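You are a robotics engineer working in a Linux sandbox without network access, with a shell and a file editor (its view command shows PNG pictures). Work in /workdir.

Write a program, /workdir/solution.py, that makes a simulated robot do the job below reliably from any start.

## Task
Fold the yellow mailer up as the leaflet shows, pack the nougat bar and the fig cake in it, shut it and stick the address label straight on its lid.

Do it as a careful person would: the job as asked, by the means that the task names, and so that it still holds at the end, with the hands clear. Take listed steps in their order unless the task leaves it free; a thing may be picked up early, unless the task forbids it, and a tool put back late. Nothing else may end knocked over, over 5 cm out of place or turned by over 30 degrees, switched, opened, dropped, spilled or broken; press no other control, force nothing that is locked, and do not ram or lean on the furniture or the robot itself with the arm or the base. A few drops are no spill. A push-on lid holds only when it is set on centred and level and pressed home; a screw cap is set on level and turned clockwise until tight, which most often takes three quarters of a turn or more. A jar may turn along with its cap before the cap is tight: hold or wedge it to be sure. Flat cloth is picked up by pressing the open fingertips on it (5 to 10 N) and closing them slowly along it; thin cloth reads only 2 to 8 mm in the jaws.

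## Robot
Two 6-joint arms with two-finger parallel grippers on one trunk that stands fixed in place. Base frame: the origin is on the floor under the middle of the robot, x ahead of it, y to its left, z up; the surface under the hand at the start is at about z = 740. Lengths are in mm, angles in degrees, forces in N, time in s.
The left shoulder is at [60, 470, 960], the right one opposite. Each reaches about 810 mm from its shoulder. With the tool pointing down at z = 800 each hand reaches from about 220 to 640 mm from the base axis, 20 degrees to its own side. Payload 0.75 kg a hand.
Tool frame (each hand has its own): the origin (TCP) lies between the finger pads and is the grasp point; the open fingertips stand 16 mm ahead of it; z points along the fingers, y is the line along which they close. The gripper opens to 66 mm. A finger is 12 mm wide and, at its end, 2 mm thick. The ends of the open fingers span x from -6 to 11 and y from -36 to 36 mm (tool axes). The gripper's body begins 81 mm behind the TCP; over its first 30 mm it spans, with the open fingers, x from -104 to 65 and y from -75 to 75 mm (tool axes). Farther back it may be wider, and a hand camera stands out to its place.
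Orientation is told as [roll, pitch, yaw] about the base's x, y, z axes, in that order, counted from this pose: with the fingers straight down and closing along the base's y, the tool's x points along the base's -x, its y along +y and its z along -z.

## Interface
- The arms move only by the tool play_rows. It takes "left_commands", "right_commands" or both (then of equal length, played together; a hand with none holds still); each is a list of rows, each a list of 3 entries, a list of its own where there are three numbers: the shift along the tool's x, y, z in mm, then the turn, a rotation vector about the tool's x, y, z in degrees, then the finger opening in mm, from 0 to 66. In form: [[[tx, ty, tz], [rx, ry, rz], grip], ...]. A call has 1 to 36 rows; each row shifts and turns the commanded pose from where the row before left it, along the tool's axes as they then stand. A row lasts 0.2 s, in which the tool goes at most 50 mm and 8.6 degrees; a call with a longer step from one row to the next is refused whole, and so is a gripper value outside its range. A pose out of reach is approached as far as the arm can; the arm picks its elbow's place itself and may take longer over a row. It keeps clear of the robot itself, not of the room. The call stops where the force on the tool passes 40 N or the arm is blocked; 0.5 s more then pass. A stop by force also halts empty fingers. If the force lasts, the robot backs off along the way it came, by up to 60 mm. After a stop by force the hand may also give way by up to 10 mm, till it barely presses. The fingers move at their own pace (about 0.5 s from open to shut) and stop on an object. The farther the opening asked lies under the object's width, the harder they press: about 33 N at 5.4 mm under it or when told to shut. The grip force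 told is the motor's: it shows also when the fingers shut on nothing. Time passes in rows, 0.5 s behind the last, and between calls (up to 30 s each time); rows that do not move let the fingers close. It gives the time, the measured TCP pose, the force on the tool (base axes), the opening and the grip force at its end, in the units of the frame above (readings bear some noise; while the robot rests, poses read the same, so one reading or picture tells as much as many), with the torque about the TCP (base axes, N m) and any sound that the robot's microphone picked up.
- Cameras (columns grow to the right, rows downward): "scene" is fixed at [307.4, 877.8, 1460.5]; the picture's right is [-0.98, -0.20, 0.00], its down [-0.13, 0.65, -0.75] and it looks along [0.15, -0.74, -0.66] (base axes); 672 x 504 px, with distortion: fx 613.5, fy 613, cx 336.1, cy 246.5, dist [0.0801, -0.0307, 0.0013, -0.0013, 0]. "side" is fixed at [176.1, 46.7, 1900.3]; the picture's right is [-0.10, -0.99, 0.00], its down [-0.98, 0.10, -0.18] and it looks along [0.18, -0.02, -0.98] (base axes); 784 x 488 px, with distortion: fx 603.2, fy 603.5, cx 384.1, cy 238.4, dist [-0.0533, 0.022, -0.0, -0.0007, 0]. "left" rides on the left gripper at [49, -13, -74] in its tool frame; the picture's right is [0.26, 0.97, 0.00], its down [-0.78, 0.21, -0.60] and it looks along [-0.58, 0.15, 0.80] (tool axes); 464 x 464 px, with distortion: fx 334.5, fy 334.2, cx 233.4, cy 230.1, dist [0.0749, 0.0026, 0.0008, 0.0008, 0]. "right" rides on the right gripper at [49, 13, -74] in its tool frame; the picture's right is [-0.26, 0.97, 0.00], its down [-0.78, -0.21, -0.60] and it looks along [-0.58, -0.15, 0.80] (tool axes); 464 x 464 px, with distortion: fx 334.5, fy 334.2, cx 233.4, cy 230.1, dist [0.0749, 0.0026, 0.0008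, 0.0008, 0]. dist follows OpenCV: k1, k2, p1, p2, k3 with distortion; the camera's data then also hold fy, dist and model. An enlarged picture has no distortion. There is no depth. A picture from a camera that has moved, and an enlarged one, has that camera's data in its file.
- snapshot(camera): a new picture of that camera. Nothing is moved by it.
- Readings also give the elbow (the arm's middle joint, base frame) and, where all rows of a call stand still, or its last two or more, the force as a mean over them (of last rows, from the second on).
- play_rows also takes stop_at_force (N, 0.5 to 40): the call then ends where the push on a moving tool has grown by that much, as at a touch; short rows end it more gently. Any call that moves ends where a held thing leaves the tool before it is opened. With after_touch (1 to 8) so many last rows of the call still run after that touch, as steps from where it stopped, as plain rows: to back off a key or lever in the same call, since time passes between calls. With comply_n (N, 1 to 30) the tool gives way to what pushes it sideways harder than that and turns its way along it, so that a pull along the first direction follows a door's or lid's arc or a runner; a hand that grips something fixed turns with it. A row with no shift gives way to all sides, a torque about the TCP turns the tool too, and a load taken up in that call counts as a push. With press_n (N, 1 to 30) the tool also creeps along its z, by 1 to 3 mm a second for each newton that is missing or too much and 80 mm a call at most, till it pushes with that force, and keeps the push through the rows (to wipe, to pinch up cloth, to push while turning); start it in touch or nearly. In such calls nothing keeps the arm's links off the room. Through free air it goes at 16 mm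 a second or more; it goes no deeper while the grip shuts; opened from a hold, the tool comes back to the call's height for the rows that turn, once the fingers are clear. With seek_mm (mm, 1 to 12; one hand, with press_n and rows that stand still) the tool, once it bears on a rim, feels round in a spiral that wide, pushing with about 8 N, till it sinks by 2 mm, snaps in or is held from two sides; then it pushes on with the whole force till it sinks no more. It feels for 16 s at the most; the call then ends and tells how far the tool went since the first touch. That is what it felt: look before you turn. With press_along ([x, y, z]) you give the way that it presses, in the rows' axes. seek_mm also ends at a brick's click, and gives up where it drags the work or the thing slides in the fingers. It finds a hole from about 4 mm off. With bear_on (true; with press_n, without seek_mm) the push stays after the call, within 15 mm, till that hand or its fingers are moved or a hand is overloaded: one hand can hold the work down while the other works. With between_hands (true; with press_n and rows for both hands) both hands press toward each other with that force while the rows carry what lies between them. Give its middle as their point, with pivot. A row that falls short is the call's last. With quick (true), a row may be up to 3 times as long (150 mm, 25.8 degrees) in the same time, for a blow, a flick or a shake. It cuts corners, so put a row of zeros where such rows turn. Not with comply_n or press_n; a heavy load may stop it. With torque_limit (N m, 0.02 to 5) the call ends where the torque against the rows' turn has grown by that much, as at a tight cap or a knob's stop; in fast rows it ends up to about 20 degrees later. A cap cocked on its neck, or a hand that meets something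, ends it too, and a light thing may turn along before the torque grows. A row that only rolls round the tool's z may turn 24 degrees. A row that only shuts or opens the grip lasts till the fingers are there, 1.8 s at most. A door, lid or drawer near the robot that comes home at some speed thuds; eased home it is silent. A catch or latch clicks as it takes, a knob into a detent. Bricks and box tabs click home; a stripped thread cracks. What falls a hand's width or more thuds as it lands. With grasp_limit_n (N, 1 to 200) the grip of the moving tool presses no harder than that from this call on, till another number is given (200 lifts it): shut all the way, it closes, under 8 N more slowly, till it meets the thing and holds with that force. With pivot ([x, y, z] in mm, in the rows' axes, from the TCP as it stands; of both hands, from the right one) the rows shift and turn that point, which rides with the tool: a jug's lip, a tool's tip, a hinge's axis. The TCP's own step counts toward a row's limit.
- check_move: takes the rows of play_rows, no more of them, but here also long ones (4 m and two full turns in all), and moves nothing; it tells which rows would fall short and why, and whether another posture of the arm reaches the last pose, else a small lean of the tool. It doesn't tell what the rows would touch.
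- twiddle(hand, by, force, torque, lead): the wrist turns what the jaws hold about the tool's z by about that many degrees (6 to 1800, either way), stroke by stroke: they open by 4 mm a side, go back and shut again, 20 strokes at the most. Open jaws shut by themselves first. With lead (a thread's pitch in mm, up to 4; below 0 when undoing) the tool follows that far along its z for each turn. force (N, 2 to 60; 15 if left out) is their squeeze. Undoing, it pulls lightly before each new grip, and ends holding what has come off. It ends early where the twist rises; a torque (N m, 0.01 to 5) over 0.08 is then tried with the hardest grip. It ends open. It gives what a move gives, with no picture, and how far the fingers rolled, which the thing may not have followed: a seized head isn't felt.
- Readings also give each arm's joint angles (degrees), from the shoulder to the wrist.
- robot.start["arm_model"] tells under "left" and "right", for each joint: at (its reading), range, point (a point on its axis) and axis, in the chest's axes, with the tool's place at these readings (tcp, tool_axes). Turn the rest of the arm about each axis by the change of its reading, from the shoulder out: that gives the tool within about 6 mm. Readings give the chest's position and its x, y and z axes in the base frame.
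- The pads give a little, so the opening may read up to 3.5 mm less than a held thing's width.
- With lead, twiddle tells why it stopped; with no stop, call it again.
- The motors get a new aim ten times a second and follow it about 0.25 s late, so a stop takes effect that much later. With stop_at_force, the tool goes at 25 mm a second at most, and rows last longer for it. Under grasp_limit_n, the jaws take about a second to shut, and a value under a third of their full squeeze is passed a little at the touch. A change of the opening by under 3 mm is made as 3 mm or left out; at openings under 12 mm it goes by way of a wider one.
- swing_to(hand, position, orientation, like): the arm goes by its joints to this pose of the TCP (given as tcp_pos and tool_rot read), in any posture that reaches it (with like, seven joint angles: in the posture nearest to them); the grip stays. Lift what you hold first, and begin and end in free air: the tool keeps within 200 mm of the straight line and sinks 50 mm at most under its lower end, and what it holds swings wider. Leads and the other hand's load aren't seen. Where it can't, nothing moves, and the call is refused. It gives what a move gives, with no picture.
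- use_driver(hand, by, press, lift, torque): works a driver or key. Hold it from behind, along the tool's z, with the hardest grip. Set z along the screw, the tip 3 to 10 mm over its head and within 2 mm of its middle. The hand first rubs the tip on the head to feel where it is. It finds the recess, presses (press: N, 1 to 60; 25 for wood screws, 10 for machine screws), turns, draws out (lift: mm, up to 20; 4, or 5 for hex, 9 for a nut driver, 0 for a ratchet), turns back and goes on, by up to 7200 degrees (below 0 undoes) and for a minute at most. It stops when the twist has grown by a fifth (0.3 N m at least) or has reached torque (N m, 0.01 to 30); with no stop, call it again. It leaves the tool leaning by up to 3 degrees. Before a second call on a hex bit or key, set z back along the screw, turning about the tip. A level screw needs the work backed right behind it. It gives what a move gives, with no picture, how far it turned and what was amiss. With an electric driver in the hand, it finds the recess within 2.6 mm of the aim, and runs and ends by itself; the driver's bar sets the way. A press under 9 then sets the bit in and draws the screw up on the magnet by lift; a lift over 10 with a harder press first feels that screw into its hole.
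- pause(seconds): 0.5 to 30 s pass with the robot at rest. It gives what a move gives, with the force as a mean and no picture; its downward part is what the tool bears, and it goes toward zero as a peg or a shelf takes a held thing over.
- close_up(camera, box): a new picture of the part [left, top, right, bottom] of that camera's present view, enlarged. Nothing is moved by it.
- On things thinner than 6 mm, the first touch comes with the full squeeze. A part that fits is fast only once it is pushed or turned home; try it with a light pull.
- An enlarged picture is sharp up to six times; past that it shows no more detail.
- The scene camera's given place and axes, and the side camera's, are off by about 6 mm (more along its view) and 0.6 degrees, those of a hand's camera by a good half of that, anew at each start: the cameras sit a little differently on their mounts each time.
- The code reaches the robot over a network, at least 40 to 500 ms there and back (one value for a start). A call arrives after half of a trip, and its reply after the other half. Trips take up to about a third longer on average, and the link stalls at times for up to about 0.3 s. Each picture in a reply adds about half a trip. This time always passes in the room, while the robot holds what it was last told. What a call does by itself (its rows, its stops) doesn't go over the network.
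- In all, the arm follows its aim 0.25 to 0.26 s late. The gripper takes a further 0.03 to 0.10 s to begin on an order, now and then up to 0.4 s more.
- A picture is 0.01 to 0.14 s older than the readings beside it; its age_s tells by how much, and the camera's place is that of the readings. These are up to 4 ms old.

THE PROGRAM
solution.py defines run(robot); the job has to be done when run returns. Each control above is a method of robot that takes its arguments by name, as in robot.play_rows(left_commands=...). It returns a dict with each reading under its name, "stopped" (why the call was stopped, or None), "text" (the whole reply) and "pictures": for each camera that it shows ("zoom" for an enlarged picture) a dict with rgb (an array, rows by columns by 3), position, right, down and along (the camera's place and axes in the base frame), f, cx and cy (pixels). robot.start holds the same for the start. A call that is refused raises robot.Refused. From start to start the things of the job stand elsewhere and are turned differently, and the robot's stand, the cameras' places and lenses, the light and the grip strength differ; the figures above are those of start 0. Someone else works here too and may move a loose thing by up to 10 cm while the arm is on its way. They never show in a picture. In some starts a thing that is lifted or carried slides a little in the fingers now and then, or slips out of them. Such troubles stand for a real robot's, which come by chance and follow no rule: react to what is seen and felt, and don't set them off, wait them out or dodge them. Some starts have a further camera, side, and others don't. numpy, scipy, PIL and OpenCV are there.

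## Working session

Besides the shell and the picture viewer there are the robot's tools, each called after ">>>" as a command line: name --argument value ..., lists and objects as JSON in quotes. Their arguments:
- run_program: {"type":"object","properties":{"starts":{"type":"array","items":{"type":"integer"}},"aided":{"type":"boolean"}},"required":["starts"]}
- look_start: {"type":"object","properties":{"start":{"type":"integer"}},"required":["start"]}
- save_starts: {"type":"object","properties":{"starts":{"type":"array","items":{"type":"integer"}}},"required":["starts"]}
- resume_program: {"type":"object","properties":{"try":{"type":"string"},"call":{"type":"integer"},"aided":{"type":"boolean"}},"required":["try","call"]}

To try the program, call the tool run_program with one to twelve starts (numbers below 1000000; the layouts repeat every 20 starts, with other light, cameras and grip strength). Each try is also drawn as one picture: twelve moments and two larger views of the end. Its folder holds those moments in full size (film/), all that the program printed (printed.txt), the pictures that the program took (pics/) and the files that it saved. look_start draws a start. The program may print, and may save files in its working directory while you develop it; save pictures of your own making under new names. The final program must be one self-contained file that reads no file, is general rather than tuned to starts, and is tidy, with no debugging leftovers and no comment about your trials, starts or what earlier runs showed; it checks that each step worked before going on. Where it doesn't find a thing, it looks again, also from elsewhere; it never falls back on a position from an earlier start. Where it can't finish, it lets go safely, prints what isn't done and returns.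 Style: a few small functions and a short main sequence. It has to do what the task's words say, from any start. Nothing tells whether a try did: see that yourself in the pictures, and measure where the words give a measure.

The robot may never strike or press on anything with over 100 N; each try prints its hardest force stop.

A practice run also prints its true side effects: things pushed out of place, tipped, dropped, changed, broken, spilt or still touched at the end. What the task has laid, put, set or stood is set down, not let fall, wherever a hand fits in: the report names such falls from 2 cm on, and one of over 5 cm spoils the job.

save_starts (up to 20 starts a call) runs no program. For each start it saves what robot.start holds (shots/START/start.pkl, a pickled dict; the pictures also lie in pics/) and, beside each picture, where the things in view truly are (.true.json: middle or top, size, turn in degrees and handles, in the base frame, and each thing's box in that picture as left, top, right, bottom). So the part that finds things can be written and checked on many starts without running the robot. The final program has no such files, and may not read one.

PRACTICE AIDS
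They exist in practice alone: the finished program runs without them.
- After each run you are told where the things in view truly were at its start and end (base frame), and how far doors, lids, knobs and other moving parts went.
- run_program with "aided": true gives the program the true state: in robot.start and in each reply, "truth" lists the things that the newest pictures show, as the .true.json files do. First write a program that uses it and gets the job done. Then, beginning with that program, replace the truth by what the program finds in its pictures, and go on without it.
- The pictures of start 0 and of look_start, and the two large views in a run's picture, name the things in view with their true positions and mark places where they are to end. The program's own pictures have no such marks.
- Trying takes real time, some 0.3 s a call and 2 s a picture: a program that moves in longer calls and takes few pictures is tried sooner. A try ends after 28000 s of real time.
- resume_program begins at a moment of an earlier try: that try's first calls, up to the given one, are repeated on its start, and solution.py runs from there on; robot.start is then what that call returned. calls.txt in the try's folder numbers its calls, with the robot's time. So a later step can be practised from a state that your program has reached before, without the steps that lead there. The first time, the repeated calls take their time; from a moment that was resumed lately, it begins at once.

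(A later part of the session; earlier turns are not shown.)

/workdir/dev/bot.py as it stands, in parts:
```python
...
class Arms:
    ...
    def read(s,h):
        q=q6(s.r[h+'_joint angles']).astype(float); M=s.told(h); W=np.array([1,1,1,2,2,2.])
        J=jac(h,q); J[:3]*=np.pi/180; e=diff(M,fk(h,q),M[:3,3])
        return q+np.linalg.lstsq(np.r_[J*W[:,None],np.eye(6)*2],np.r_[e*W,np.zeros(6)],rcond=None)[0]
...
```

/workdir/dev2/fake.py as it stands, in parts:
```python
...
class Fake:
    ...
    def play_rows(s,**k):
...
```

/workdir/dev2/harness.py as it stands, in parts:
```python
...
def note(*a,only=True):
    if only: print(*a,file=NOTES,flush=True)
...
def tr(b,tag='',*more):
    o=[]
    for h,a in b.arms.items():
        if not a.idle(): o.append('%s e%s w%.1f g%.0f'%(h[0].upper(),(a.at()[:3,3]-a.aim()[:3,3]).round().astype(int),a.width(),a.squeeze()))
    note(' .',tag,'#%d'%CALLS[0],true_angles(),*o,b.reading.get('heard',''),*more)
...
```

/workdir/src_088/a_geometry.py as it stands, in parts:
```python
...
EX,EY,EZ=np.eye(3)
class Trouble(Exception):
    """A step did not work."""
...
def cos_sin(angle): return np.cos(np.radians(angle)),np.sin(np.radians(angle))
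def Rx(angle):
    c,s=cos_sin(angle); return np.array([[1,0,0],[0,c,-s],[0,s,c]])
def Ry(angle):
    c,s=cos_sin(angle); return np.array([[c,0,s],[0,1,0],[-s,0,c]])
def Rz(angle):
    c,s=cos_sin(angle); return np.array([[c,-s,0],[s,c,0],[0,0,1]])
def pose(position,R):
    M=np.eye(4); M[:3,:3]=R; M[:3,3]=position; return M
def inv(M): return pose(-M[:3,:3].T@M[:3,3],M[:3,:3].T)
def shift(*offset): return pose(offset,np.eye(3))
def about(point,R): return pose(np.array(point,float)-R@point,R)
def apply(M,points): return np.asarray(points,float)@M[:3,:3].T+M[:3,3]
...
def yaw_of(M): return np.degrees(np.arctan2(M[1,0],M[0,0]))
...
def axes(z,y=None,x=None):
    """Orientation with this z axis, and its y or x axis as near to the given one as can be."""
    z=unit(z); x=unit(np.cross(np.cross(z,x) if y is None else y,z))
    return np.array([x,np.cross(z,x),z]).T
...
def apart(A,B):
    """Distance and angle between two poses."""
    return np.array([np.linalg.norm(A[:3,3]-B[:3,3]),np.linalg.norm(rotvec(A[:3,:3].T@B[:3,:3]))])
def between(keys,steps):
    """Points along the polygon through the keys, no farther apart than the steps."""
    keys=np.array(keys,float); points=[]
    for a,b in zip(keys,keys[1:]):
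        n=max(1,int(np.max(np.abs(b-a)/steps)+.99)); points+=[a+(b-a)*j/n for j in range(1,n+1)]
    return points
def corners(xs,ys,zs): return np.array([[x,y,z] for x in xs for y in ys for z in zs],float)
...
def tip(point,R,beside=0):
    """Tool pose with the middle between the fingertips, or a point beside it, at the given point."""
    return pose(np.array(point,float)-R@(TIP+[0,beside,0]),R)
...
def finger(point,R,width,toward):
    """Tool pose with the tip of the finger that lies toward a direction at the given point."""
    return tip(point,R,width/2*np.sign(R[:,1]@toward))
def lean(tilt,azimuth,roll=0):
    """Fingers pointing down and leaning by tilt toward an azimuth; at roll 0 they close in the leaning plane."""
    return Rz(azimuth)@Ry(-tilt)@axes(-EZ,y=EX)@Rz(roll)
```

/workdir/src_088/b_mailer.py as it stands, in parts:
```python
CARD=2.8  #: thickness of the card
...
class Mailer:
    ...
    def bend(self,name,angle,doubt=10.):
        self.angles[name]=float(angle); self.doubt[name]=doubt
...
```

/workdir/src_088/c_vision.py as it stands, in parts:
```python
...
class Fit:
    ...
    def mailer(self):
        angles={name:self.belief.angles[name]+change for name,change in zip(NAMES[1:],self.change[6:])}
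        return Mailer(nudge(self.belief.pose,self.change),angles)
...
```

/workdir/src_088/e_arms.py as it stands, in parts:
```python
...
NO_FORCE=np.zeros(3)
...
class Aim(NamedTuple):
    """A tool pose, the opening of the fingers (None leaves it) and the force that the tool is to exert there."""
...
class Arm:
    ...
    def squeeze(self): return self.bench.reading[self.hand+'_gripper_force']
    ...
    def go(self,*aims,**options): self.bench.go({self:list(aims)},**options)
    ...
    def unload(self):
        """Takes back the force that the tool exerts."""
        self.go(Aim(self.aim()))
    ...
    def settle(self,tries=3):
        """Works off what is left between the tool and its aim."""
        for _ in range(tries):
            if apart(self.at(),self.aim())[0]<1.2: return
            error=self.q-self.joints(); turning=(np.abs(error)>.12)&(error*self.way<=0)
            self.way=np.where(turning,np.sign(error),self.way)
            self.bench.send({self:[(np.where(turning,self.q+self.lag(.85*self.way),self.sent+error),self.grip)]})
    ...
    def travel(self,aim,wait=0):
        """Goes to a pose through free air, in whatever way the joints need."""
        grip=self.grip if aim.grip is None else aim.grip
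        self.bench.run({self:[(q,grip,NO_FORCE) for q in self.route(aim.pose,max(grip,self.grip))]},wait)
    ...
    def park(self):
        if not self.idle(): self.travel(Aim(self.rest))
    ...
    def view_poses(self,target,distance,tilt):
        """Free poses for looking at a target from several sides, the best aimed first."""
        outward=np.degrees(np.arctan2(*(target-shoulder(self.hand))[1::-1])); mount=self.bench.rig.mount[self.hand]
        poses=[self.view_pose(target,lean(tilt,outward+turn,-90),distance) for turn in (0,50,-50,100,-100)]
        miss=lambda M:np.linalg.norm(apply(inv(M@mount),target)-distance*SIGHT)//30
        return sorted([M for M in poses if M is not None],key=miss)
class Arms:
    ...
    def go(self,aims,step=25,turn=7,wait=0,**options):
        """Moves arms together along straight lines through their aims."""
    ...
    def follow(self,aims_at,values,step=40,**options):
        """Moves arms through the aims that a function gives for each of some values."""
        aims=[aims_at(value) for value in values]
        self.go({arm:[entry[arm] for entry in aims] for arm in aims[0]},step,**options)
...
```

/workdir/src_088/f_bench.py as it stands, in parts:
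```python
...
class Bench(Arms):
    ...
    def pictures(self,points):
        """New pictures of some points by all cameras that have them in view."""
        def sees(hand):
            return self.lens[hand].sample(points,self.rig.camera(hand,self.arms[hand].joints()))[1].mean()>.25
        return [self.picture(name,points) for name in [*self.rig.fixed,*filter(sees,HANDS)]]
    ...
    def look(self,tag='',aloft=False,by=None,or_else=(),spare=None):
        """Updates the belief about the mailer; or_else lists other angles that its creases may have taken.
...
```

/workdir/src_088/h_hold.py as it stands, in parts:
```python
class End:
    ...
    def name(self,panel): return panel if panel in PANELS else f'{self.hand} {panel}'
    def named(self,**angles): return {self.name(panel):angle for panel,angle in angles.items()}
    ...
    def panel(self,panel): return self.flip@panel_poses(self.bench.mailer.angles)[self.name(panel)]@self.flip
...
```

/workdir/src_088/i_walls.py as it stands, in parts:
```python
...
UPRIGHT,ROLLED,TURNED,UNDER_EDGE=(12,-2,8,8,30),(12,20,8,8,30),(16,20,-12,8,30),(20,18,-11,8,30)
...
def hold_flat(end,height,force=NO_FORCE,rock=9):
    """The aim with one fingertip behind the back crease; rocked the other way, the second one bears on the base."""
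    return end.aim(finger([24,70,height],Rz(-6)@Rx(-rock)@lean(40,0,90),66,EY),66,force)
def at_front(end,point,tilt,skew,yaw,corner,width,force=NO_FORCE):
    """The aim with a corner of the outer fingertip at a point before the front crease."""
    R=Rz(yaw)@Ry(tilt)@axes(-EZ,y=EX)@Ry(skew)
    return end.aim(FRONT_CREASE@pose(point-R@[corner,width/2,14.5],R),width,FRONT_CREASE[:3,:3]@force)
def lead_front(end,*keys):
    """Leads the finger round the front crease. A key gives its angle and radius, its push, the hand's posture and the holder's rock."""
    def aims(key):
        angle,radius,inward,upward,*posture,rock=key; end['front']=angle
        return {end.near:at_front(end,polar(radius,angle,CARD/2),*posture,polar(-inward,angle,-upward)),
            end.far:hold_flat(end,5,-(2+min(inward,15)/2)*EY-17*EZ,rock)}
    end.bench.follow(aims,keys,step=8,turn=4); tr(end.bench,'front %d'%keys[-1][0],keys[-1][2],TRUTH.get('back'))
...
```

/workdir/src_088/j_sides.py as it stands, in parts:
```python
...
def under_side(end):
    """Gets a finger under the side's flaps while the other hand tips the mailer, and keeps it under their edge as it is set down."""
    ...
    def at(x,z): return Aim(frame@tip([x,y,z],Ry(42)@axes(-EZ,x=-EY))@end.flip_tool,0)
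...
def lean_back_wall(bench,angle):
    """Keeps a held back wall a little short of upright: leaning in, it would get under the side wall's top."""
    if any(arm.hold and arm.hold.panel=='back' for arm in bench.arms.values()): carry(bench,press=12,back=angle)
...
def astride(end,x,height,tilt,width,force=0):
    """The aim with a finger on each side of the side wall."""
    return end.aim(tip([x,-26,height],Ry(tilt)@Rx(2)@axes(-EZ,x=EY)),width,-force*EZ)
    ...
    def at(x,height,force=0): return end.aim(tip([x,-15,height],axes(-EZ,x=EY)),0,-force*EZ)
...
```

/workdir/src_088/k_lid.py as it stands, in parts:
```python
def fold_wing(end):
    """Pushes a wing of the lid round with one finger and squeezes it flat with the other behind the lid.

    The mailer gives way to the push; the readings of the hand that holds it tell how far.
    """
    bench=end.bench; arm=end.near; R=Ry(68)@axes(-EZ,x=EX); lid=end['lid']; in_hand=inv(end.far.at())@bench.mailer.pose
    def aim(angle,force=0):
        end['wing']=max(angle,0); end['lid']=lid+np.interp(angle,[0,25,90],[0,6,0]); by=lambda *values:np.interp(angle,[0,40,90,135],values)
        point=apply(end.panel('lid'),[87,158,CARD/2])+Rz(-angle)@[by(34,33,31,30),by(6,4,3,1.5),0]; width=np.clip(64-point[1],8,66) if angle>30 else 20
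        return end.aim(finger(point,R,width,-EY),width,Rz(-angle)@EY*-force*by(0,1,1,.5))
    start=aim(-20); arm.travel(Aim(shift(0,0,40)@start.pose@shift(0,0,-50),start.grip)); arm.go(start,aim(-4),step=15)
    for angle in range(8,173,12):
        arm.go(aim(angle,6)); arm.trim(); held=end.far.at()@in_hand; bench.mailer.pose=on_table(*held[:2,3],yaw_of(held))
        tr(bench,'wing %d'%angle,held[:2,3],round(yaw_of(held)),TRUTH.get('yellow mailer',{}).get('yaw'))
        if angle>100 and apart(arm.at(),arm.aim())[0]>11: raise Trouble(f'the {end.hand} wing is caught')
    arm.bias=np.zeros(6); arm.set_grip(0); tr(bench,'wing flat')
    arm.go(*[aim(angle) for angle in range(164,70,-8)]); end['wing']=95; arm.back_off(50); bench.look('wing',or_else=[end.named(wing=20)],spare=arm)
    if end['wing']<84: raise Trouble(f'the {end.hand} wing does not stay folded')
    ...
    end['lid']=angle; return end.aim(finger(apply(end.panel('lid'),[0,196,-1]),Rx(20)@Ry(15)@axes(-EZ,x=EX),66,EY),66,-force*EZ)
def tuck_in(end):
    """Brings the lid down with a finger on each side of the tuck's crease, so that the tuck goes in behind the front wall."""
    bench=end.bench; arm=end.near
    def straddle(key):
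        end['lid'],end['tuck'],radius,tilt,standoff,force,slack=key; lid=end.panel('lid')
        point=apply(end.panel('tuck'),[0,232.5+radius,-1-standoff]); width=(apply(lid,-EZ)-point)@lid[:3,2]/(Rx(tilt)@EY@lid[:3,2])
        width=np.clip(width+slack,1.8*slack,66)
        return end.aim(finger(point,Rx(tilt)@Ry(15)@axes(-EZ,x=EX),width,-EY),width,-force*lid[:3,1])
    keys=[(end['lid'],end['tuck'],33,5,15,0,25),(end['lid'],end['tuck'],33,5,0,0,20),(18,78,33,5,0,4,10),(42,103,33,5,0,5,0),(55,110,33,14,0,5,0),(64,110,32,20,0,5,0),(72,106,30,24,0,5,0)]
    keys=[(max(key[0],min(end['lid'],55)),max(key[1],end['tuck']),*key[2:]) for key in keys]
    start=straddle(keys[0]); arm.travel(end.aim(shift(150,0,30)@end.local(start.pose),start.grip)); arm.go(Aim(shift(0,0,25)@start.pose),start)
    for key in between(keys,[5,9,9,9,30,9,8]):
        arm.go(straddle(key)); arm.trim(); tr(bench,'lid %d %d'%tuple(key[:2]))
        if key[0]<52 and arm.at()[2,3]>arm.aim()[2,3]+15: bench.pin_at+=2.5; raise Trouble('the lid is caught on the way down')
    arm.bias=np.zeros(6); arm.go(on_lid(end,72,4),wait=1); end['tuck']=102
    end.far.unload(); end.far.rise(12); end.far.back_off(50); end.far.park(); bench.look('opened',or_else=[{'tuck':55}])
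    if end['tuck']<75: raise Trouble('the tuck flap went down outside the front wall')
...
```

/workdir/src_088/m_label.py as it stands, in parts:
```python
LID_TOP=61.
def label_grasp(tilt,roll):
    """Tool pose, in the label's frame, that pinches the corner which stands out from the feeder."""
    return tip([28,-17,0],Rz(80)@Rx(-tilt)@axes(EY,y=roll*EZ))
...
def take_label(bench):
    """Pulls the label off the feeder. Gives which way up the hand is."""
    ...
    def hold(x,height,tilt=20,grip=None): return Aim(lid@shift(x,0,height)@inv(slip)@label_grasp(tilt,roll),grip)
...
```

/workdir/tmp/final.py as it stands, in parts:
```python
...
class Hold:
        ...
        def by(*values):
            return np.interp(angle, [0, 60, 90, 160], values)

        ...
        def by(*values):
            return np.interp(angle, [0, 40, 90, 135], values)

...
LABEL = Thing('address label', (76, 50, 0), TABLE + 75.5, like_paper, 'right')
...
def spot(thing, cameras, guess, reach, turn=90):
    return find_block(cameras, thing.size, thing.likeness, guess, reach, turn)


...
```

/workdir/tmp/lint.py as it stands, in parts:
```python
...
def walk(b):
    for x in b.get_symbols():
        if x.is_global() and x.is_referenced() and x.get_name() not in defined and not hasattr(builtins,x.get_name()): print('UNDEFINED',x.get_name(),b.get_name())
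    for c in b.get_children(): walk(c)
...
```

```bash
cd /workdir && cat src/j_sides.py src/m_label.py
```

```text
def fold_ear(end,wall,farthest):
    """Pushes the ear of the front or back wall in, and beyond, so that it stays there."""
    bench=end.bench; arm=end.near; ear=wall+' ear'; sign=1 if wall=='back' else -1; slant=cos_sin(end[wall])[0]
    def aims(angle):
        end[ear]=np.clip(angle,0,178); by=lambda *values:np.interp(angle,[0,60,90,160],values); height=by(21,22,23,23)
        R=Rz(sign*by(5,-2,-6,-18 if wall=='back' else -9))@Ry(by(52,55,58,62))@axes(-EZ,x=EX)
        point=[95,59-CARD/2+height*slant,height]+Rz(-angle)@[by(42,41,40,37),by(10,5,5,4),0]
        return {arm:end.aim(tip(point*[1,sign,1],R),0)}
    before=end[ear]; start=aims(min(before,60)-18)[arm].pose; end[ear]=before
    arm.travel(Aim(shift(0,0,75)@start@shift(0,0,-35),0)); arm.go(Aim(shift(0,0,20)@start@shift(0,0,-15)),Aim(start),step=15)
    bench.follow(aims,np.ravel(between([[min(before,60)-18],[farthest]],8)),wait=1); tr(bench,'ear in')
    bench.follow(aims,np.ravel(between([[farthest],[72]],6))); end[ear]=80; arm.back_off(30); arm.rise(60)
    bench.look(ear,or_else=[end.named(**{ear:0})],spare=arm)
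def under_side(end):
    """Gets a finger under the side's flaps while the other hand tips the mailer, and keeps it under their edge as it is set down."""
    bench=end.bench; arm=end.near; flat=bench.mailer.pose; frame=flat@end.flip; by_back_wall=end.far.hold.panel=='back'
    if by_back_wall: y,height,tipped=24,16,flat@about([0,-59,0],Rx(36))
    else: y,height,tipped=0,72,shift(0,0,52)@frame@about([-100,0,0],Ry(-12))@end.flip
    def at(x,z): return Aim(frame@tip([x,y,z],Ry(42)@axes(-EZ,x=-EY))@end.flip_tool,0)
    def under_edge():
        x,_,z=apply(inv(frame)@bench.mailer.pose@end.flip,[98,y*1.5,0]); return {arm:at(x+np.sqrt(121**2-(height+30-z)**2)-12,height)}
    arm.travel(at(255,height+60)); carry(bench,tipped,2,wait=1,**{'back':76} if by_back_wall else {}); tr(bench,'tipped')
    arm.go(at(234,height),under_edge()[arm],step=12); tr(bench,'at edge')
    carry(bench,flat,10,step=8,along=under_edge,**{'back':80} if by_back_wall else {}); tr(bench,'lowered')
    return [(8,2,2,35,y,42,0,0,0,0),(30,4,4,24,y-10,42,0,0,0,0)] if by_back_wall else [(50,5,5,22,y,42,0,0,0,0)]
def lean_back_wall(bench,angle):
    """Keeps a held back wall a little short of upright: leaning in, it would get under the side wall's top."""
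    if any(arm.hold and arm.hold.panel=='back' for arm in bench.arms.values()): carry(bench,press=12,back=angle)
def roll_side(end):
    """Raises the outer wall and rolls the inner one over the ears, with one finger holding the front wall upright.

    A key gives the three creases' angles; where the finger is on the inner wall; the hand's leans, turn and opening; and its push.
    """
    bench=end.bench; arm=end.near; slip=0; front_is_loose=end.far.hold.panel=='back'; sprung=end['top'],end['inner']
    def aims(key):
        end['outer'],top,inner,radius,y,outward,forward,yaw,width,force=key; end['top'],end['inner']=np.maximum((top,inner),sprung)
        flap=end.panel('inner'); R=Ry(outward)@Rx(forward)@Rz(-yaw)@axes(-EZ,x=-EY); force=max(force,6*(end['top']>top+15))
        return {arm:end.aim(tip(apply(flap,[164+radius,y+slip,-1.5]),R,-width/2),width,force*flap[:3,2])}
    def spanning(top,inner,radius,y,reach,height,force):
        """The key at which the second finger is so far in front of the first, and at this height."""
        top_now,inner_now=np.maximum((top,inner),sprung); drop=61.6+6.8*cos_sin(top_now)[0]+radius*cos_sin(top_now+inner_now)[0]-height
        return 90,top,inner,radius,y,4,np.degrees(np.arctan2(drop,reach)),-92,min(np.hypot(drop,reach),66),force
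    def move(tag,*more,wait=1):
        keys.extend(more); bench.follow(aims,between(keys,[5,6,6,4,6,6,6,7,6,4]),wait=wait); del keys[:-1]; tr(bench,tag)
    if end['outer']<25: keys=under_side(end)
    else:
        keys=[(end['outer']-15,*sprung,20,-6,48,0,0,0,0)]; start=aims(keys[0])[arm]
        arm.travel(Aim(shift(0,0,30)@start.pose@shift(0,0,-40),0)); arm.go(start,step=15)
    move('half',(60,8,6,17,-6,48,0,0,0,0)); bench.look('half',or_else=[end.named(outer=0,top=0,inner=0)])
    if end['outer']<40: raise Trouble('the side flaps slipped off the finger')
    if front_is_loose: lean_back_wall(bench,85); bench.look('wall')
    move('up',(78,16,8,19,-40,30,8,-30,0,0),(90,31,10,19,-44,6,8,-92,0,3))
    for ear in ('front ear','back ear'): bench.mailer.bend(end.name(ear),90,2)
    bench.look('up')
    move('open',spanning(32,10,18,-44,66,68,3),wait=3); move('over',spanning(33 if front_is_loose else 42,10,18,-43,53,41,3)); end['front']=88
    move('upright',spanning(40 if front_is_loose else 54,11,17,-34,29.3,47,3))
    if front_is_loose:
        bench.look('upright',or_else=[{'front':55}]); lean_back_wall(bench,86.5)
        if end['front']<67: raise Trouble('the finger missed the front wall')
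        slip=np.interp(end['front'],[72,80,83,87,92],[4,1.5,0,0,-4.5])
    for _ in range(3):
        move('flat',spanning(60,12,17,-34,29,46,4),spanning(88,12,16,-34,28.8,41.3,7))
        if not front_is_loose: break
        end['front']=87; bench.look('flat')
        if 82.5<end['front']<90.3: break
        slip+=np.clip(87-end['front'],-3.5,3.5); move('eased',spanning(50,12,17,-34,29,46,1))
    move('locked',spanning(98,18,18,-34,29.2,40,10)); slip=0
    move('swung',spanning(98,20,20,-34,54,37,8),(90,98,22,20,-32,4,12,-140,56,8),(90,98,24,20,-30,10,10,-180,45,7)); bench.look('swung'); lean_back_wall(bench,86)
    move('deep',(90,92,40,32,-30,8,8,-180,52,3),(90,90,50,45,-30,6,6,-180,52,2)); move('rolled',(90,88,72,46,-28,3,4,-180,27,1)); move('home',(90,88,82,46,-26,0,2,-180,17,0))
def astride(end,x,height,tilt,width,force=0):
    """The aim with a finger on each side of the side wall."""
    return end.aim(tip([x,-26,height],Ry(tilt)@Rx(2)@axes(-EZ,x=EY)),width,-force*EZ)
def seat_tabs(end):
    """Clamps the rolled wall and rocks the hand, bearing down more each time, till the tabs click into the base."""
    bench=end.bench; arm=end.near; bench.heard=''
    def rock(tilt,x=95,force=0,width=0):
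        arm.go(astride(end,x,17,tilt,width,force),turn=2,wait=1); tr(bench,'rock %d %d'%(tilt,force),tabs(end))
    for tilt in (3,6,9,12): rock(tilt,90+tilt/3)
    for force,tilt in ((3,-7),(6,-9),(10,-12),(14,-15)):
        rock(0,force=force); rock(tilt,force=force)
        if 'click' in bench.heard: break
        rock(0); arm.set_grip(12.5); rock(6,width=12.5); bench.look('tabs'); lean_back_wall(bench,85); arm.set_grip(0)
    else: raise Trouble(f'the tabs of the {end.hand} wall do not click')
    end['top']=end['inner']=90; arm.unload(); arm.set_grip(30); arm.back_off(70); bench.look('rolled')
def fold_side(end):
    """Rolls a side wall, unless it is rolled already, and locks it."""
    arm=end.near
    if end['top']+end['inner']<160: roll_side(end)
    else: arm.travel(astride(end,92,85,0,40)); arm.go(astride(end,92,17,0,40),step=12); arm.settle()
    seat_tabs(end)
def press_top(end):
    """Presses the rolled wall down, in the middle of its top and then on the inner edge, so that its tabs go home."""
    def at(x,height,force=0): return end.aim(tip([x,-15,height],axes(-EZ,x=EY)),0,-force*EZ)
    arm=end.near; arm.go(at(93,75))
    for x in (93,89.5):
        arm.go(at(x,68)); arm.settle(); arm.go(at(x,62),at(x,62,18),step=4,wait=1); tr(end.bench,'pressed'); arm.go(at(x,62),at(x,68))
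    arm.rise(32)
    for panel in ('outer','top','inner','front ear','back ear','front','back'): end.bench.mailer.bend(end.name(panel),90,.5 if ' ' in end.name(panel) else 1.5)
def take_side(end):
    """This hand takes hold of its finished side wall, and the other one lets go."""
    take(end,'outer',inv(end.panel('outer'))@tip([94.8,-20,18],Rx(6)@axes(-EZ,x=EY)))
    if end.far.hold: let_go(end.far,30,25); end.far.rise(60); end.far.back_off(45); end.far.park()
    end.bench.look('holds side')
def slide_to(bench,x,y):
    """Slides the held mailer to a place, with its front to the robot, and bears down on it there."""
    for arm in bench.arms.values():
        if not arm.hold: arm.park()
    carry(bench,on_table(x,y,-90)); carry(bench,press=12,wait=1); bench.look('slid')
LID_TOP=61.
def label_grasp(tilt,roll):
    """Tool pose, in the label's frame, that pinches the corner which stands out from the feeder."""
    return tip([28,-17,0],Rz(80)@Rx(-tilt)@axes(EY,y=roll*EZ))
def label_pose(where):
    """The label's pose with its y toward the feeder."""
    return where if where[0,1]>0 else where@about([0,0,0],Rz(180))
def take_label(bench):
    """Pulls the label off the feeder. Gives which way up the hand is."""
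    arm=bench.arms[LABEL.hand]; where=label_pose(sight(bench,LABEL)); lid=bench.mailer.pose@shift(0,0,LID_TOP)
    def room(way):
        joints=[bench.rig.joints(arm.hand,M@label_grasp(*way)) for M in (where@shift(30,-5,0),where@shift(0,-30,6),lid)]
        return min(14,*[arm.plate_gap(q) if within_limits(q,3) else -1 for q in joints])
    tilt,roll=max([(tilt,roll) for tilt in (20,28,36,44) for roll in (1,-1)],key=room); note('label way',tilt,roll,room((tilt,roll)))
    def at(*offset,grip=None): return Aim(where@shift(*offset)@label_grasp(tilt,roll),grip)
    arm.travel(at(40,-25,45,grip=24)); arm.go(at(30,-5,0),step=12); arm.settle(); arm.go(at(0,0,0),step=8); arm.settle(); tr(bench,'at label',arm.q.round())
    arm.set_grip(0); arm.go(at(0,-30,6),step=4); arm.go(at(0,-35,60)); return roll
def stick_label(bench):
    """One hand lays the label's far end on the lid; the other holds it there, and then presses all of it down."""
    left,right=bench.arms.values(); roll=take_label(bench); lid=bench.mailer.pose@shift(0,0,LID_TOP); slip=np.eye(4)
    def hold(x,height,tilt=20,grip=None): return Aim(lid@shift(x,0,height)@inv(slip)@label_grasp(tilt,roll),grip)
    def dab(x,height,force=0): return Aim(lid@tip([x,0,height],lean(30,0,90)),30,-force*EZ)
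    right.travel(hold(0,70)); right.go(hold(0,45)); right.settle()
    for M in left.view_poses(lid[:3,3],270,10)[:1]: left.travel(Aim(M,66),wait=1)
    bench.look('label'); lid=bench.mailer.pose@shift(0,0,LID_TOP)
    hanging=right.at()@inv(label_grasp(20,roll))@shift(0,0,-2)@about([28,-17,0],Rz(80)@Rx(-25)@Rz(-80))
    rating,seen=spot(LABEL,bench.pictures(apply(hanging,corners((-50,50),(-40,40),[0]))),hanging,24,24)
    if rating<.4: raise Trouble('the label is not in the fingers')
    slip=inv(hanging)@seen; note('slip',slip[:3,3],yaw_of(slip))
    left.travel(dab(-70,50)); right.go(hold(-7,39)); right.settle()
    right.go(hold(-7,30),hold(-3,19),step=3); right.settle(); right.go(hold(0,9,24),step=3); right.settle(); tr(bench,'low')
    left.go(dab(-28,13)); left.settle(); left.go(dab(-28,3),dab(-28,3,8),step=4,wait=1); tr(bench,'held')
    right.go(hold(0,12,24,8),wait=2); right.go(hold(30,17,24),step=4); right.go(hold(100,70,24))
    for x in (-14,0,14,30):
        left.unload(); left.go(dab(x-7,15)); left.go(dab(x,9),dab(x,3),dab(x,3,8),step=4,wait=1); tr(bench,'dab')
    left.unload(); left.go(dab(20,60)); left.park(); right.park(); bench.look('labelled'); lid=bench.mailer.pose@shift(0,0,LID_TOP)
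    rating,seen=spot(LABEL,bench.pictures(apply(lid,corners((-90,90),(-60,60),[0]))),lid,40,24); note('stuck',apart(seen,lid))
    if rating<.4: raise Trouble('the label is not on the lid')
```

```bash
cd /workdir && cat dev2/fake.py | cut -c1-260; python3 final.py tmp/final.py; python3 - <<'E'
import ast
t=ast.parse(open('/workdir/tmp/final.py').read())
L=[]
for n in ast.walk(t):
    if isinstance(n,ast.FunctionDef): L.append((n.end_lineno-n.lineno+1,n.name))
print(len(L),sorted(L,reverse=True)[:16])
E
```

```text
"""kinematic stand-in: python3 dev2/fake.py START  (runs /workdir/solution.py in tmp/fake)"""
import sys,os,json,glob,pickle
D='/workdir/tmp/fake/'+sys.argv[1]; os.makedirs(D,exist_ok=True); os.chdir(D)
exec(open('/workdir/solution.py').read()); RESUME=None
def things_of(s):
    T={}
    for f in sorted(glob.glob(f'/workdir/shots/{s}/pics/*.true.json')):
        for t in json.load(open(f))['things']: T[t['name']]=t
    return T
class Fake:
    class Refused(Exception): pass
    def __init__(s,n):
        s.start=pickle.load(open(f'/workdir/shots/{n}/start.pkl','rb')); T=things_of(n); s.t=0; s.bench=None
        for p in s.start['pictures'].values(): p.pop('dist',None)
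        s.rig=Rig(s.start); s.q={h:told_joints(s.start,h) for h in HANDS}; s.w={h:66 for h in HANDS}
        m=T['yellow mailer']; s.mailer=Mailer(on_table(*m['centre'][:2],m['yaw'])); s.first=None
        at=lambda t,z:pose([*t['centre'][:2],z],Rz(t['yaw'])); L=at(T['address label'],815.5)
        s.blocks={'nougat bar':(at(T['nougat bar'],757),(135,45,17),(225,215,190)),'fig cake':(at(T['fig cake'],758),(100,50,18),(110,30,90)),
            'feeder':(L@shift(0,57,-.5),(120,118,75),(55,57,62)),'leaflet':(on_table(750,330,0)@shift(0,0,100),(220,480,100),(200,200,190)),'label':(L,(76,50,.1),(235,235,235))}
    def reading(s):
        r={'stopped':None,'text':'','heard':'click','time':round(s.t,1)}
        for h in HANDS:
            M=forward(h,s.q[h]); r.update({h+'_tcp_pos':M[:3,3],h+'_tool_rot':Rotation.from_matrix(M[:3,:3]@np.diag([-1,1,-1])).as_euler('xyz',degrees=True),
                h+'_joint angles':np.insert(s.q[h],2,0),h+'_width':FAKE_WIDTH(s,h),h+'_gripper_force':8.,h+'_force':[0,0,0]})
        return r
    def play_rows(s,**k):
        for h in HANDS:
            rows=k.get(h+'_commands') or []; assert len(rows)<=36; M=forward(h,s.q[h])
            for t,r,g in rows:
                assert np.linalg.norm(t)<=50 and np.linalg.norm(r)<=8.6 and 0<=g<=66,(t,r,g)
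                M=M@pose(t,rot(r)); s.q[h]=inverse(h,M,s.q[h]); s.w[h]=g
                s.clash(h,M)
        if s.bench and s.bench.mailer is not None and MOVED[0] and STEP[0]!='place':
            for n,(B,size,_) in s.blocks.items():
                if n not in GONE: s.low('mailer',n,box_gap(apply(inv(B),s.bench.mailer.points()),-np.array(size)/[2,2,1],np.array(size)*[.5,.5,0]))
        s.t+=.5+.2*len(k.get('left_commands') or k['right_commands']); return s.reading()
    def swing_to(s,hand,position,orientation,like): s.q[hand]=np.delete(like,2); return s.reading()
    def low(s,a,n,g):
        k=(STEP[0],a,n)
        if g<LOW.get(k,(12,))[0]: LOW[k]=g,CALLS[0]
    def clash(s,h,M):
        j=links(h,s.q[h])[1]; P=[p for p in hand_shape(s.w[h])]; P=apply(M,np.concatenate([p+(p[::-1]-p)*t for p in P for t in (0,.2,.4)]+[p+(np.roll(p,1,0)-p)*.5 for p in P]+[p+(np.roll(p,2,0)-p)*.5 for p in P]))
        P=np.r_[P,np.concatenate([j[2]+(j[3]-j[2])*t+corners(*[(-23,23)]*3) for t in (.6,.8,1)])]
        s.low(h,'plate',box_gap(P,*PLATE))
        if P[:,2].min()<TABLE-4: s.low(h,'table',P[:,2].min()-TABLE)
        for n,(B,size,_) in s.blocks.items():
            if n in GONE or n=='label' or (n,STEP[0]) in (('fig cake','cake'),('nougat bar','nougat')): continue
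            L=apply(inv(B),P)+[0,0,size[2]/2]; d=np.abs(L)-np.array(size)/2; s.low(h,n,(np.linalg.norm(np.maximum(d,0),axis=1)+np.minimum(d.max(1),0)).min())
    def draw(s,p):
        c=Camera(p); im=np.full(p['rgb'].shape,(55,105,100),np.uint8); faces=[]; b=s.bench
        if b.mailer is not None and len(b.rig.views)>7 and MOVED[0]: s.mailer=Mailer(b.mailer.pose,b.mailer.angles)
        for F,n in zip(s.mailer.frames(),NAMES):
            for z in (0,CARD): faces.append((apply(F,np.c_[PANELS[n][3],np.full(len(PANELS[n][3]),z)]),np.array([225,180,30])*(.6+.4*abs(F[:3,2]@unit([.3,.2,.9]))),0))
        for i,(M,size,col) in enumerate(s.blocks.values()):
            faces.append((apply(M,corners((-size[0]/2,size[0]/2),(-size[1]/2,size[1]/2),(0,-size[2]))),col,1+i))
        for V,col,k in sorted(faces,key=lambda f:(f[2]>0)*-1e4+(f[2]==5)*5e3-np.linalg.norm(f[0].mean(0)-c.pose[:3,3])+(f[2]==5)*2e4):
            if apply(inv(c.pose),V)[:,2].min()<20: continue
            uv=np.round(c.project(V)*16).astype(np.int32); cv2.fillPoly(im,[cv2.convexHull(uv) if k else uv],[float(x) for x in col],cv2.LINE_AA,4)
        return {**p,'rgb':im}
    def snapshot(s,camera):
        M=forward(camera,s.q[camera])@s.rig.mount[camera]
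        return {'pictures':{camera:s.draw({**s.start['pictures'][camera],'position':M[:3,3],'right':M[:3,0],'down':M[:3,1],'along':M[:3,2]})}}
    def close_up(s,camera,box):
        p=s.start['pictures'][camera]; H,W=p['rgb'].shape[:2]; assert 0<=box[0]<box[2]<=W and 0<=box[1]<box[3]<=H,box
        k=672/max(box[2]-box[0],box[3]-box[1]); rgb=np.zeros((int(k*(box[3]-box[1])),int(k*(box[2]-box[0])),3))
        return {'pictures':{'zoom':s.draw({**p,'rgb':rgb,'f':p['f']*k,'fy':p['f']*k,'cx':(p['cx']-box[0])*k,'cy':(p['cy']-box[1])*k})}}
MOVED=[False]; STEP=['']; LOW={}; GONE={'label'}
def FAKE_WIDTH(s,h):
    m=s.bench.mailer; return max(s.w[h],8. if m and m.angles[h+" inner"]>80 and forward(h,s.q[h])[2,3]<790 else 2.)
if __name__=='__main__':
    robot=Fake(int(sys.argv[1])); SAG*=0; FRICTION*=0; FRICTION_BY_LOAD*=0; STIFFNESS*=1e3
    _steps=steps
    def steps(b): robot.bench=b; return _steps(b)
    _mark=mark
    def mark(b,name): _mark(b,name); MOVED[0]|=name=='place'; STEP[0]=name; GONE.update({'nougat':['fig cake'],'tuck':['nougat bar']}.get(name,[]))
    _rake=rake
    def rake(arm,t,w): _rake(arm,t,w); B=robot.blocks[t.name]; robot.blocks[t.name]=(shift(42,0,0)@B[0],*B[1:]); print('raked',t.name)
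    def is_packed(b,t,y): return True
    _spot=spot
    def spot(t,c,g,*a): return (1,g) if t is LABEL and a[0]<50 else _spot(t,c,g,*a)
    def check_grip(arm,thing):
        if arm.picked_at is not None and arm.picked_at[2,2]>-.99: B=robot.blocks[thing.name]; robot.blocks[thing.name]=(shift(65,0,0)@B[0],*B[1:]); print('drawn',thing.name)
    run(robot); print(sys.argv[1],'END',STEP[0],'; '.join('%s %s-%s %.0f#%d'%(*k,*g) for k,g in LOW.items()))
2522 lines 106460 chars; longest 120
254 [(80, 'roll_side'), (52, 'stick_label'), (44, 'tuck_in'), (44, 'lift_edge'), (40, 'fold_wing'), (34, 'look'), (31, 'send'), (30, 'steps'), (30, 'fold_ear'), (29, 'seat_tabs'), (29, 'pack'), (29, 'cutting_pattern'), (29, 'calibrate'), (28, 'route'), (28, 'edge_offsets'), (27, 'under_side')]
```

```bash
cd /workdir && python3 - <<'E'
s=open('dev2/fake.py').read()
if 'rows.log' not in s:
    s=s.replace("    def play_rows(s,**k):\n","    def play_rows(s,**k):\n        ROWS.write(repr({n:[[np.round(x,2).tolist() for x in r] for r in v] if n.endswith('commands') else v for n,v in k.items()})+'\\n'); ROWS.flush()\n")
    s=s.replace("class Fake:","ROWS=open('rows.log','w')\nclass Fake:")
    open('dev2/fake.py','w').write(s)
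E
NOSIDE=2 ./mk.sh && timeout 560 ./fakes.sh 10 3 | tail -4; for s in 10 3; do cp tmp/fake/$s/rows.log tmp/rows_base_$s.log; md5sum tmp/rows_base_$s.log; done; sed -n 1,50p src/i_walls.py
```

```text
3 END end front mailer-leaflet 7#64; crease mailer-leaflet 12#83; crease left-table -5#85; right side right-plate 12#233; label right-feeder 3#431
right ears: the right front ear does not stay folded
right ears: the right front ear does not stay folded
10 END end front mailer-leaflet 6#65; crease mailer-leaflet 10#84; left ears left-nougat bar 7#123; left side left-nougat bar 3#132; left hold right-feeder 5#191; label right-feeder 4#501
33ad5aecd22aa0dde7a9cda2db74613d  tmp/rows_base_10.log
45a2947131f969cbbd0a9af7516a8886  tmp/rows_base_3.log
def polar(radius,angle,beside=0):
    """A vector in the front crease's frame, along a wall at an angle and beside it."""
    return Ry(-angle)@[radius,0,-beside]
FRONT_CREASE=pose([30,-59,CARD/2],Rz(-90))
#: Postures of the hand that raises the front wall: tilt, skew, yaw, the fingertip's corner that bears, and the opening.
UPRIGHT,ROLLED,TURNED,UNDER_EDGE=(12,-2,8,8,30),(12,20,8,8,30),(16,20,-12,8,30),(20,18,-11,8,30)
UNROLL=(23,8,-6,6,30),(24,-6,0,0,30)
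def hold_flat(end,height,force=NO_FORCE,rock=9):
    """The aim with one fingertip behind the back crease; rocked the other way, the second one bears on the base."""
    return end.aim(finger([24,70,height],Rz(-6)@Rx(-rock)@lean(40,0,90),66,EY),66,force)
def at_front(end,point,tilt,skew,yaw,corner,width,force=NO_FORCE):
    """The aim with a corner of the outer fingertip at a point before the front crease."""
    R=Rz(yaw)@Ry(tilt)@axes(-EZ,y=EX)@Ry(skew)
    return end.aim(FRONT_CREASE@pose(point-R@[corner,width/2,14.5],R),width,FRONT_CREASE[:3,:3]@force)
def lead_front(end,*keys):
    """Leads the finger round the front crease. A key gives its angle and radius, its push, the hand's posture and the holder's rock."""
    def aims(key):
        angle,radius,inward,upward,*posture,rock=key; end['front']=angle
        return {end.near:at_front(end,polar(radius,angle,CARD/2),*posture,polar(-inward,angle,-upward)),
            end.far:hold_flat(end,5,-(2+min(inward,15)/2)*EY-17*EZ,rock)}
    end.bench.follow(aims,keys,step=8,turn=4); tr(end.bench,'front %d'%keys[-1][0],keys[-1][2],TRUTH.get('back'))
def lift_edge(end):
    """Drags the flat blank's front edge against a finger, lifts it by friction and rolls the fingertip under it."""
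    bench=end.bench; lifter,holder=end.near,end.far; angle,push=13,15
    def stand(height,force=NO_FORCE): return at_front(end,np.array([64.5,0,height-CARD/2]),*UPRIGHT,force)
    def check_edge():
        if lifter.squeeze()<2.5: raise Trouble('the edge of the front wall slipped off the finger')
    holder.travel(hold_flat(end,37)); lifter.travel(stand(35),wait=1); bench.look('edge',by=lifter)
    bench.go({holder:hold_flat(end,12),lifter:stand(8)}); holder.settle(2); lifter.settle(2)
    bench.go({holder:[hold_flat(end,5),hold_flat(end,5,-9*EZ)],lifter:[stand(0),stand(0,-7*EZ)]},step=4); tr(bench,'stand')
    bench.mailer.pose=bench.mailer.pose@shift(0,-9,0); holder.go(hold_flat(end,5,-4*EY-9*EZ),step=3,wait=1)
    bench.mailer.pose=bench.mailer.pose@shift(0,4.5,0); lead_front(end,(0,60,6,-6,*UPRIGHT,9),(0,60,11,-5,*UPRIGHT,9),(0,60,push,-4,*UPRIGHT,9))
    while lifter.squeeze()<7.5 and push<21: push+=2; lead_front(end,(0,60,push,-4,*UPRIGHT,9))
    floor=lifter.at()[2,3]; lead_front(end,(0,60,push,-1,*UPRIGHT,9),(4,60,push,1,*UPRIGHT,9),(angle,60,push,1,*UPRIGHT,9))
    for _ in range(3):
        check_edge(); lacking=floor+11-lifter.at()[2,3]; weak=lifter.squeeze()<6.2
        if lacking<2 and not weak: break
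        angle+=np.clip(lacking,0,4); push=min(push+2*weak,23); lead_front(end,(angle,60,push,1,*UPRIGHT,9))
    lead_front(end,(angle,60,push,1,*ROLLED,9),(angle,60,push,1,*TURNED,9)); check_edge()
    lead_front(end,(angle+6,59.5,push-2,3,*UNDER_EDGE,8),(max(angle+10,26),59.5,push-5,6,*UNDER_EDGE,3))
    lead_front(end,(max(angle+13,32),59,push-7,7,*UNDER_EDGE,-1),(40,58,push-9,7,*UNDER_EDGE,-1),(50,56,5,7,*UNROLL[0],-1))
def get_under_edge(end):
    """Gets a finger under a front wall that already stands up a little."""
    bench=end.bench; lifter,holder=end.near,end.far
    def outside(): return at_front(end,polar(63,max(end['front']-15,4.5),CARD/2),*UNDER_EDGE).pose
    holder.travel(hold_flat(end,37,rock=-1)); lifter.travel(Aim(outside()@shift(0,0,-55),30),wait=1); bench.look('edge',by=lifter)
    bench.go({holder:hold_flat(end,12,rock=-1),lifter:Aim(outside()@shift(0,0,-25))}); holder.settle(2); lifter.settle(2)
    bench.go({holder:hold_flat(end,5,-9*EZ,-1),lifter:Aim(outside())},step=5); angle=max(end['front']-15,4.5)
    lead_front(end,(angle,54,2,0,*UNDER_EDGE,-1),(max(angle,30),54,3,7,*UNDER_EDGE,-1),(50,53,3,7,*UNROLL[0],-1))
def raise_front(end):
```

```bash
cd /workdir && python3 - <<'E'
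import re
def between_marks(s,a,b): i=s.index(a); j=s.index(b,i); return i,j
# side wall
f='src/j_sides.py'; s=open(f).read(); i,j=between_marks(s,'def roll_side(end):','def astride(')
s=s[:i]+'''class SideRoll:
    """One finger leads the side's flaps up and over the ears, while the other one holds the front wall upright.

    A key gives the three creases' angles; where the finger is on the inner wall; the hand's leans, turn and opening; and its push.
    """
    def __init__(self,end):
        self.end=end; self.bench=end.bench; self.front_is_loose=end.far.hold.panel=='back'; self.sprung=end['top'],end['inner']; self.keys=[]; self.slip=0
    def aims(self,key):
        end=self.end; end['outer'],top,inner,radius,y,outward,forward,yaw,width,force=key; end['top'],end['inner']=np.maximum((top,inner),self.sprung)
        flap=end.panel('inner'); R=Ry(outward)@Rx(forward)@Rz(-yaw)@axes(-EZ,x=-EY); force=max(force,6*(end['top']>top+15))
        return {end.near:end.aim(tip(apply(flap,[164+radius,y+self.slip,-1.5]),R,-width/2),width,force*flap[:3,2])}
    def spanning(self,top,inner,radius,y,reach,height,force):
        """The key at which the second finger is so far in front of the first, and at this height."""
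        top_now,inner_now=np.maximum((top,inner),self.sprung); drop=61.6+6.8*cos_sin(top_now)[0]+radius*cos_sin(top_now+inner_now)[0]-height
        return 90,top,inner,radius,y,4,np.degrees(np.arctan2(drop,reach)),-92,min(np.hypot(drop,reach),66),force
    def move(self,tag,*keys,wait=1):
        self.bench.follow(self.aims,between([*self.keys,*keys],[5,6,6,4,6,6,6,7,6,4]),wait=wait); self.keys=keys[-1:]; tr(self.bench,tag)
    def get_behind(self):
        """Gets a finger behind the flaps, whether they lie flat or already stand up a little."""
        end=self.end
        if end['outer']<25: self.keys=under_side(end); return
        self.keys=[(end['outer']-15,*self.sprung,20,-6,48,0,0,0,0)]; start=self.aims(self.keys[0])[end.near]
        end.near.travel(Aim(shift(0,0,30)@start.pose@shift(0,0,-40),0)); end.near.go(start,step=15)
    def raise_outer_wall(self):
        end,bench=self.end,self.bench
        self.move('half',(60,8,6,17,-6,48,0,0,0,0)); bench.look('half',or_else=[end.named(outer=0,top=0,inner=0)])
        if end['outer']<40: raise Trouble('the side flaps slipped off the finger')
        if self.front_is_loose: lean_back_wall(bench,85); bench.look('wall')
        self.move('up',(78,16,8,19,-40,30,8,-30,0,0),(90,31,10,19,-44,6,8,-92,0,3))
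        for ear in ('front ear','back ear'): bench.mailer.bend(end.name(ear),90,2)
        bench.look('up')
    def catch_front_wall(self):
        """Reaches over the front wall with the second finger and draws it upright."""
        end,loose=self.end,self.front_is_loose
        self.move('open',self.spanning(32,10,18,-44,66,68,3),wait=3); self.move('over',self.spanning(33 if loose else 42,10,18,-43,53,41,3)); end['front']=88
        self.move('upright',self.spanning(40 if loose else 54,11,17,-34,29.3,47,3))
        if loose:
            self.bench.look('upright',or_else=[{'front':55}]); lean_back_wall(self.bench,86.5)
            if end['front']<67: raise Trouble('the finger missed the front wall')
            self.slip=np.interp(end['front'],[72,80,83,87,92],[4,1.5,0,0,-4.5])
    def lay_top(self):
        """Lays the wall's top over the ears, once the front wall stands just right for it."""
        end=self.end
        for _ in range(3):
            self.move('flat',self.spanning(60,12,17,-34,29,46,4),self.spanning(88,12,16,-34,28.8,41.3,7))
            if not self.front_is_loose: break
            end['front']=87; self.bench.look('flat')
            if 82.5<end['front']<90.3: break
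            self.slip+=np.clip(87-end['front'],-3.5,3.5); self.move('eased',self.spanning(50,12,17,-34,29,46,1))
        self.move('locked',self.spanning(98,18,18,-34,29.2,40,10)); self.slip=0
    def roll_inner_wall(self):
        """Swings the second finger round behind the outer wall and draws the inner wall down against it."""
        self.move('swung',self.spanning(98,20,20,-34,54,37,8),(90,98,22,20,-32,4,12,-140,56,8),(90,98,24,20,-30,10,10,-180,45,7)); self.bench.look('swung'); lean_back_wall(self.bench,86)
        self.move('deep',(90,92,40,32,-30,8,8,-180,52,3),(90,90,50,45,-30,6,6,-180,52,2)); self.move('rolled',(90,88,72,46,-28,3,4,-180,27,1)); self.move('home',(90,88,82,46,-26,0,2,-180,17,0))
def roll_side(end):
    roll=SideRoll(end); roll.get_behind(); roll.raise_outer_wall(); roll.catch_front_wall(); roll.lay_top(); roll.roll_inner_wall()
'''+s[j:]
open(f,'w').write(s)
# label
f='src/m_label.py'; s=open(f).read(); i=s.index('def stick_label(bench):')
s=s[:i].replace("lid=bench.mailer.pose@shift(0,0,LID_TOP)","lid=lid_top(bench)").replace("LID_TOP=61.\n","def lid_top(bench): return bench.mailer.pose@shift(0,0,61)\n")+'''def over_lid(lid,roll,slip,x,height,tilt=20,grip=None):
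    """The aim that holds the label over the lid, given how it has slipped in the fingers."""
    return Aim(lid@shift(x,0,height)@inv(slip)@label_grasp(tilt,roll),grip)
def dab(lid,x,height,force=0):
    """The aim with the fingertips over the label."""
    return Aim(lid@tip([x,0,height],lean(30,0,90)),30,-force*EZ)
def label_slip(bench,roll):
    """Holds the label over the lid and sees how it has slipped in the fingers."""
    left,right=bench.arms.values(); lid=lid_top(bench)
    right.travel(over_lid(lid,roll,np.eye(4),0,70)); right.go(over_lid(lid,roll,np.eye(4),0,45)); right.settle()
    for M in left.view_poses(lid[:3,3],270,10)[:1]: left.travel(Aim(M,66),wait=1)
    bench.look('label'); hanging=right.at()@inv(label_grasp(20,roll))@shift(0,0,-2)@about([28,-17,0],Rz(80)@Rx(-25)@Rz(-80))
    rating,seen=spot(LABEL,bench.pictures(apply(hanging,corners((-50,50),(-40,40),[0]))),hanging,24,24)
    if rating<.4: raise Trouble('the label is not in the fingers')
    return inv(hanging)@seen
def lay_label(bench,roll,slip):
    """One hand lays the label's far end on the lid, and lets go once the other one holds it there."""
    left,right=bench.arms.values(); lid=lid_top(bench); hold=partial(over_lid,lid,roll,slip); note('slip',slip[:3,3],yaw_of(slip))
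    left.travel(dab(lid,-70,50)); right.go(hold(-7,39)); right.settle()
    right.go(hold(-7,30),hold(-3,19),step=3); right.settle(); right.go(hold(0,9,24),step=3); right.settle(); tr(bench,'low')
    left.go(dab(lid,-28,13)); left.settle(); left.go(dab(lid,-28,3),dab(lid,-28,3,8),step=4,wait=1); tr(bench,'held')
    right.go(hold(0,12,24,8),wait=2); right.go(hold(30,17,24),step=4); right.go(hold(100,70,24))
def press_label(bench):
    """Presses the label down along its length and clears the hands away."""
    left,right=bench.arms.values(); lid=lid_top(bench)
    for x in (-14,0,14,30):
        left.unload(); left.go(dab(lid,x-7,15)); left.go(dab(lid,x,9),dab(lid,x,3),dab(lid,x,3,8),step=4,wait=1); tr(bench,'dab')
    left.unload(); left.go(dab(lid,20,60)); left.park(); right.park()
def stick_label(bench):
    roll=take_label(bench); lay_label(bench,roll,label_slip(bench,roll)); press_label(bench); bench.look('labelled'); lid=lid_top(bench)
    rating,seen=spot(LABEL,bench.pictures(apply(lid,corners((-90,90),(-60,60),[0]))),lid,40,24); note('stuck',apart(seen,lid))
    if rating<.4: raise Trouble('the label is not on the lid')
'''
open(f,'w').write(s)
# lid
f='src/k_lid.py'; s=open(f).read(); i,j=between_marks(s,'def fold_wing(end):','    start=aim(-20)')
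s=s[:i]+'''def behind_wing(end,lid,angle,force=0):
    """The aim with one finger behind a wing at an angle, and the other one behind the lid."""
    end['wing']=max(angle,0); end['lid']=lid+np.interp(angle,[0,25,90],[0,6,0]); by=lambda *values:np.interp(angle,[0,40,90,135],values)
    point=apply(end.panel('lid'),[87,158,CARD/2])+Rz(-angle)@[by(34,33,31,30),by(6,4,3,1.5),0]; width=np.clip(64-point[1],8,66) if angle>30 else 20
    return end.aim(finger(point,Ry(68)@axes(-EZ,x=EX),width,-EY),width,Rz(-angle)@EY*-force*by(0,1,1,.5))
def fold_wing(end):
    """Pushes a wing of the lid round and squeezes it flat against the lid.

    The mailer gives way to the push; the readings of the hand that holds it tell how far.
    """
    bench=end.bench; arm=end.near; aim=partial(behind_wing,end,end['lid']); in_hand=inv(end.far.at())@bench.mailer.pose
'''+s[j:]
i,j=between_marks(s,'def tuck_in(end):',"    keys=[(end['lid'],end['tuck'],33,5,15")
s=s[:i]+'''def straddle(end,key):
    """The aim with one finger on the tuck flap and the other one on the lid.

    A key gives the angles of lid and flap; where the finger is on the flap; the hand's tilt, stand-off and push; and slack in its opening.
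    """
    end['lid'],end['tuck'],radius,tilt,standoff,force,slack=key; lid=end.panel('lid')
    point=apply(end.panel('tuck'),[0,232.5+radius,-1-standoff]); width=(apply(lid,-EZ)-point)@lid[:3,2]/(Rx(tilt)@EY@lid[:3,2])
    width=np.clip(width+slack,1.8*slack,66)
    return end.aim(finger(point,Rx(tilt)@Ry(15)@axes(-EZ,x=EX),width,-EY),width,-force*lid[:3,1])
def tuck_in(end):
    """Brings the lid down with the tuck flap bent in, so that it goes in behind the front wall."""
    bench=end.bench; arm=end.near
'''+s[j:].replace('straddle(keys[0])','straddle(end,keys[0])').replace('straddle(key)','straddle(end,key)')
open(f,'w').write(s)
# front wall
f='src/i_walls.py'; s=open(f).read(); i,j=between_marks(s,'def lift_edge(end):',"    while lifter.squeeze()<7.5")
s=s[:i]+'''def butt_edge(end):
    """Stands a finger before the flat blank's front edge and drags the blank against it."""
    bench=end.bench; lifter,holder=end.near,end.far
    def stand(height,force=NO_FORCE): return at_front(end,np.array([64.5,0,height-CARD/2]),*UPRIGHT,force)
    holder.travel(hold_flat(end,37)); lifter.travel(stand(35),wait=1); bench.look('edge',by=lifter)
    bench.go({holder:hold_flat(end,12),lifter:stand(8)}); holder.settle(2); lifter.settle(2)
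    bench.go({holder:[hold_flat(end,5),hold_flat(end,5,-9*EZ)],lifter:[stand(0),stand(0,-7*EZ)]},step=4); tr(bench,'stand')
    bench.mailer.pose=bench.mailer.pose@shift(0,-9,0); holder.go(hold_flat(end,5,-4*EY-9*EZ),step=3,wait=1)
    bench.mailer.pose=bench.mailer.pose@shift(0,4.5,0)
def check_edge(lifter):
    if lifter.squeeze()<2.5: raise Trouble('the edge of the front wall slipped off the finger')
def lift_edge(end):
    """Lifts the flat blank's front edge by friction and rolls the fingertip under it."""
    lifter=end.near; angle,push=13,15; butt_edge(end)
    lead_front(end,(0,60,6,-6,*UPRIGHT,9),(0,60,11,-5,*UPRIGHT,9),(0,60,push,-4,*UPRIGHT,9))
'''+s[j:].replace('check_edge()','check_edge(lifter)')
open(f,'w').write(s)
E
head -14 src/a_geometry.py | cut -c1-200; grep -n "LID_TOP" src/*.py dev2/*.py | cut -c1-120
```

```text
"""Folds the yellow mailer, packs the nougat bar and the fig cake, shuts it and sticks the label on.

Lengths are in mm, angles in degrees, forces in N. Poses are 4 x 4 matrices in the base frame.
The mailer's frame lies under the middle of its base: x along its length, y toward the lid, z up.
"""
from contextlib import suppress
from typing import NamedTuple
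import cv2
import numpy as np
from scipy import ndimage
from scipy.spatial.transform import Rotation
TABLE=740.
HANDS=('left','right')
SIDE={'left':1,'right':-1}
```

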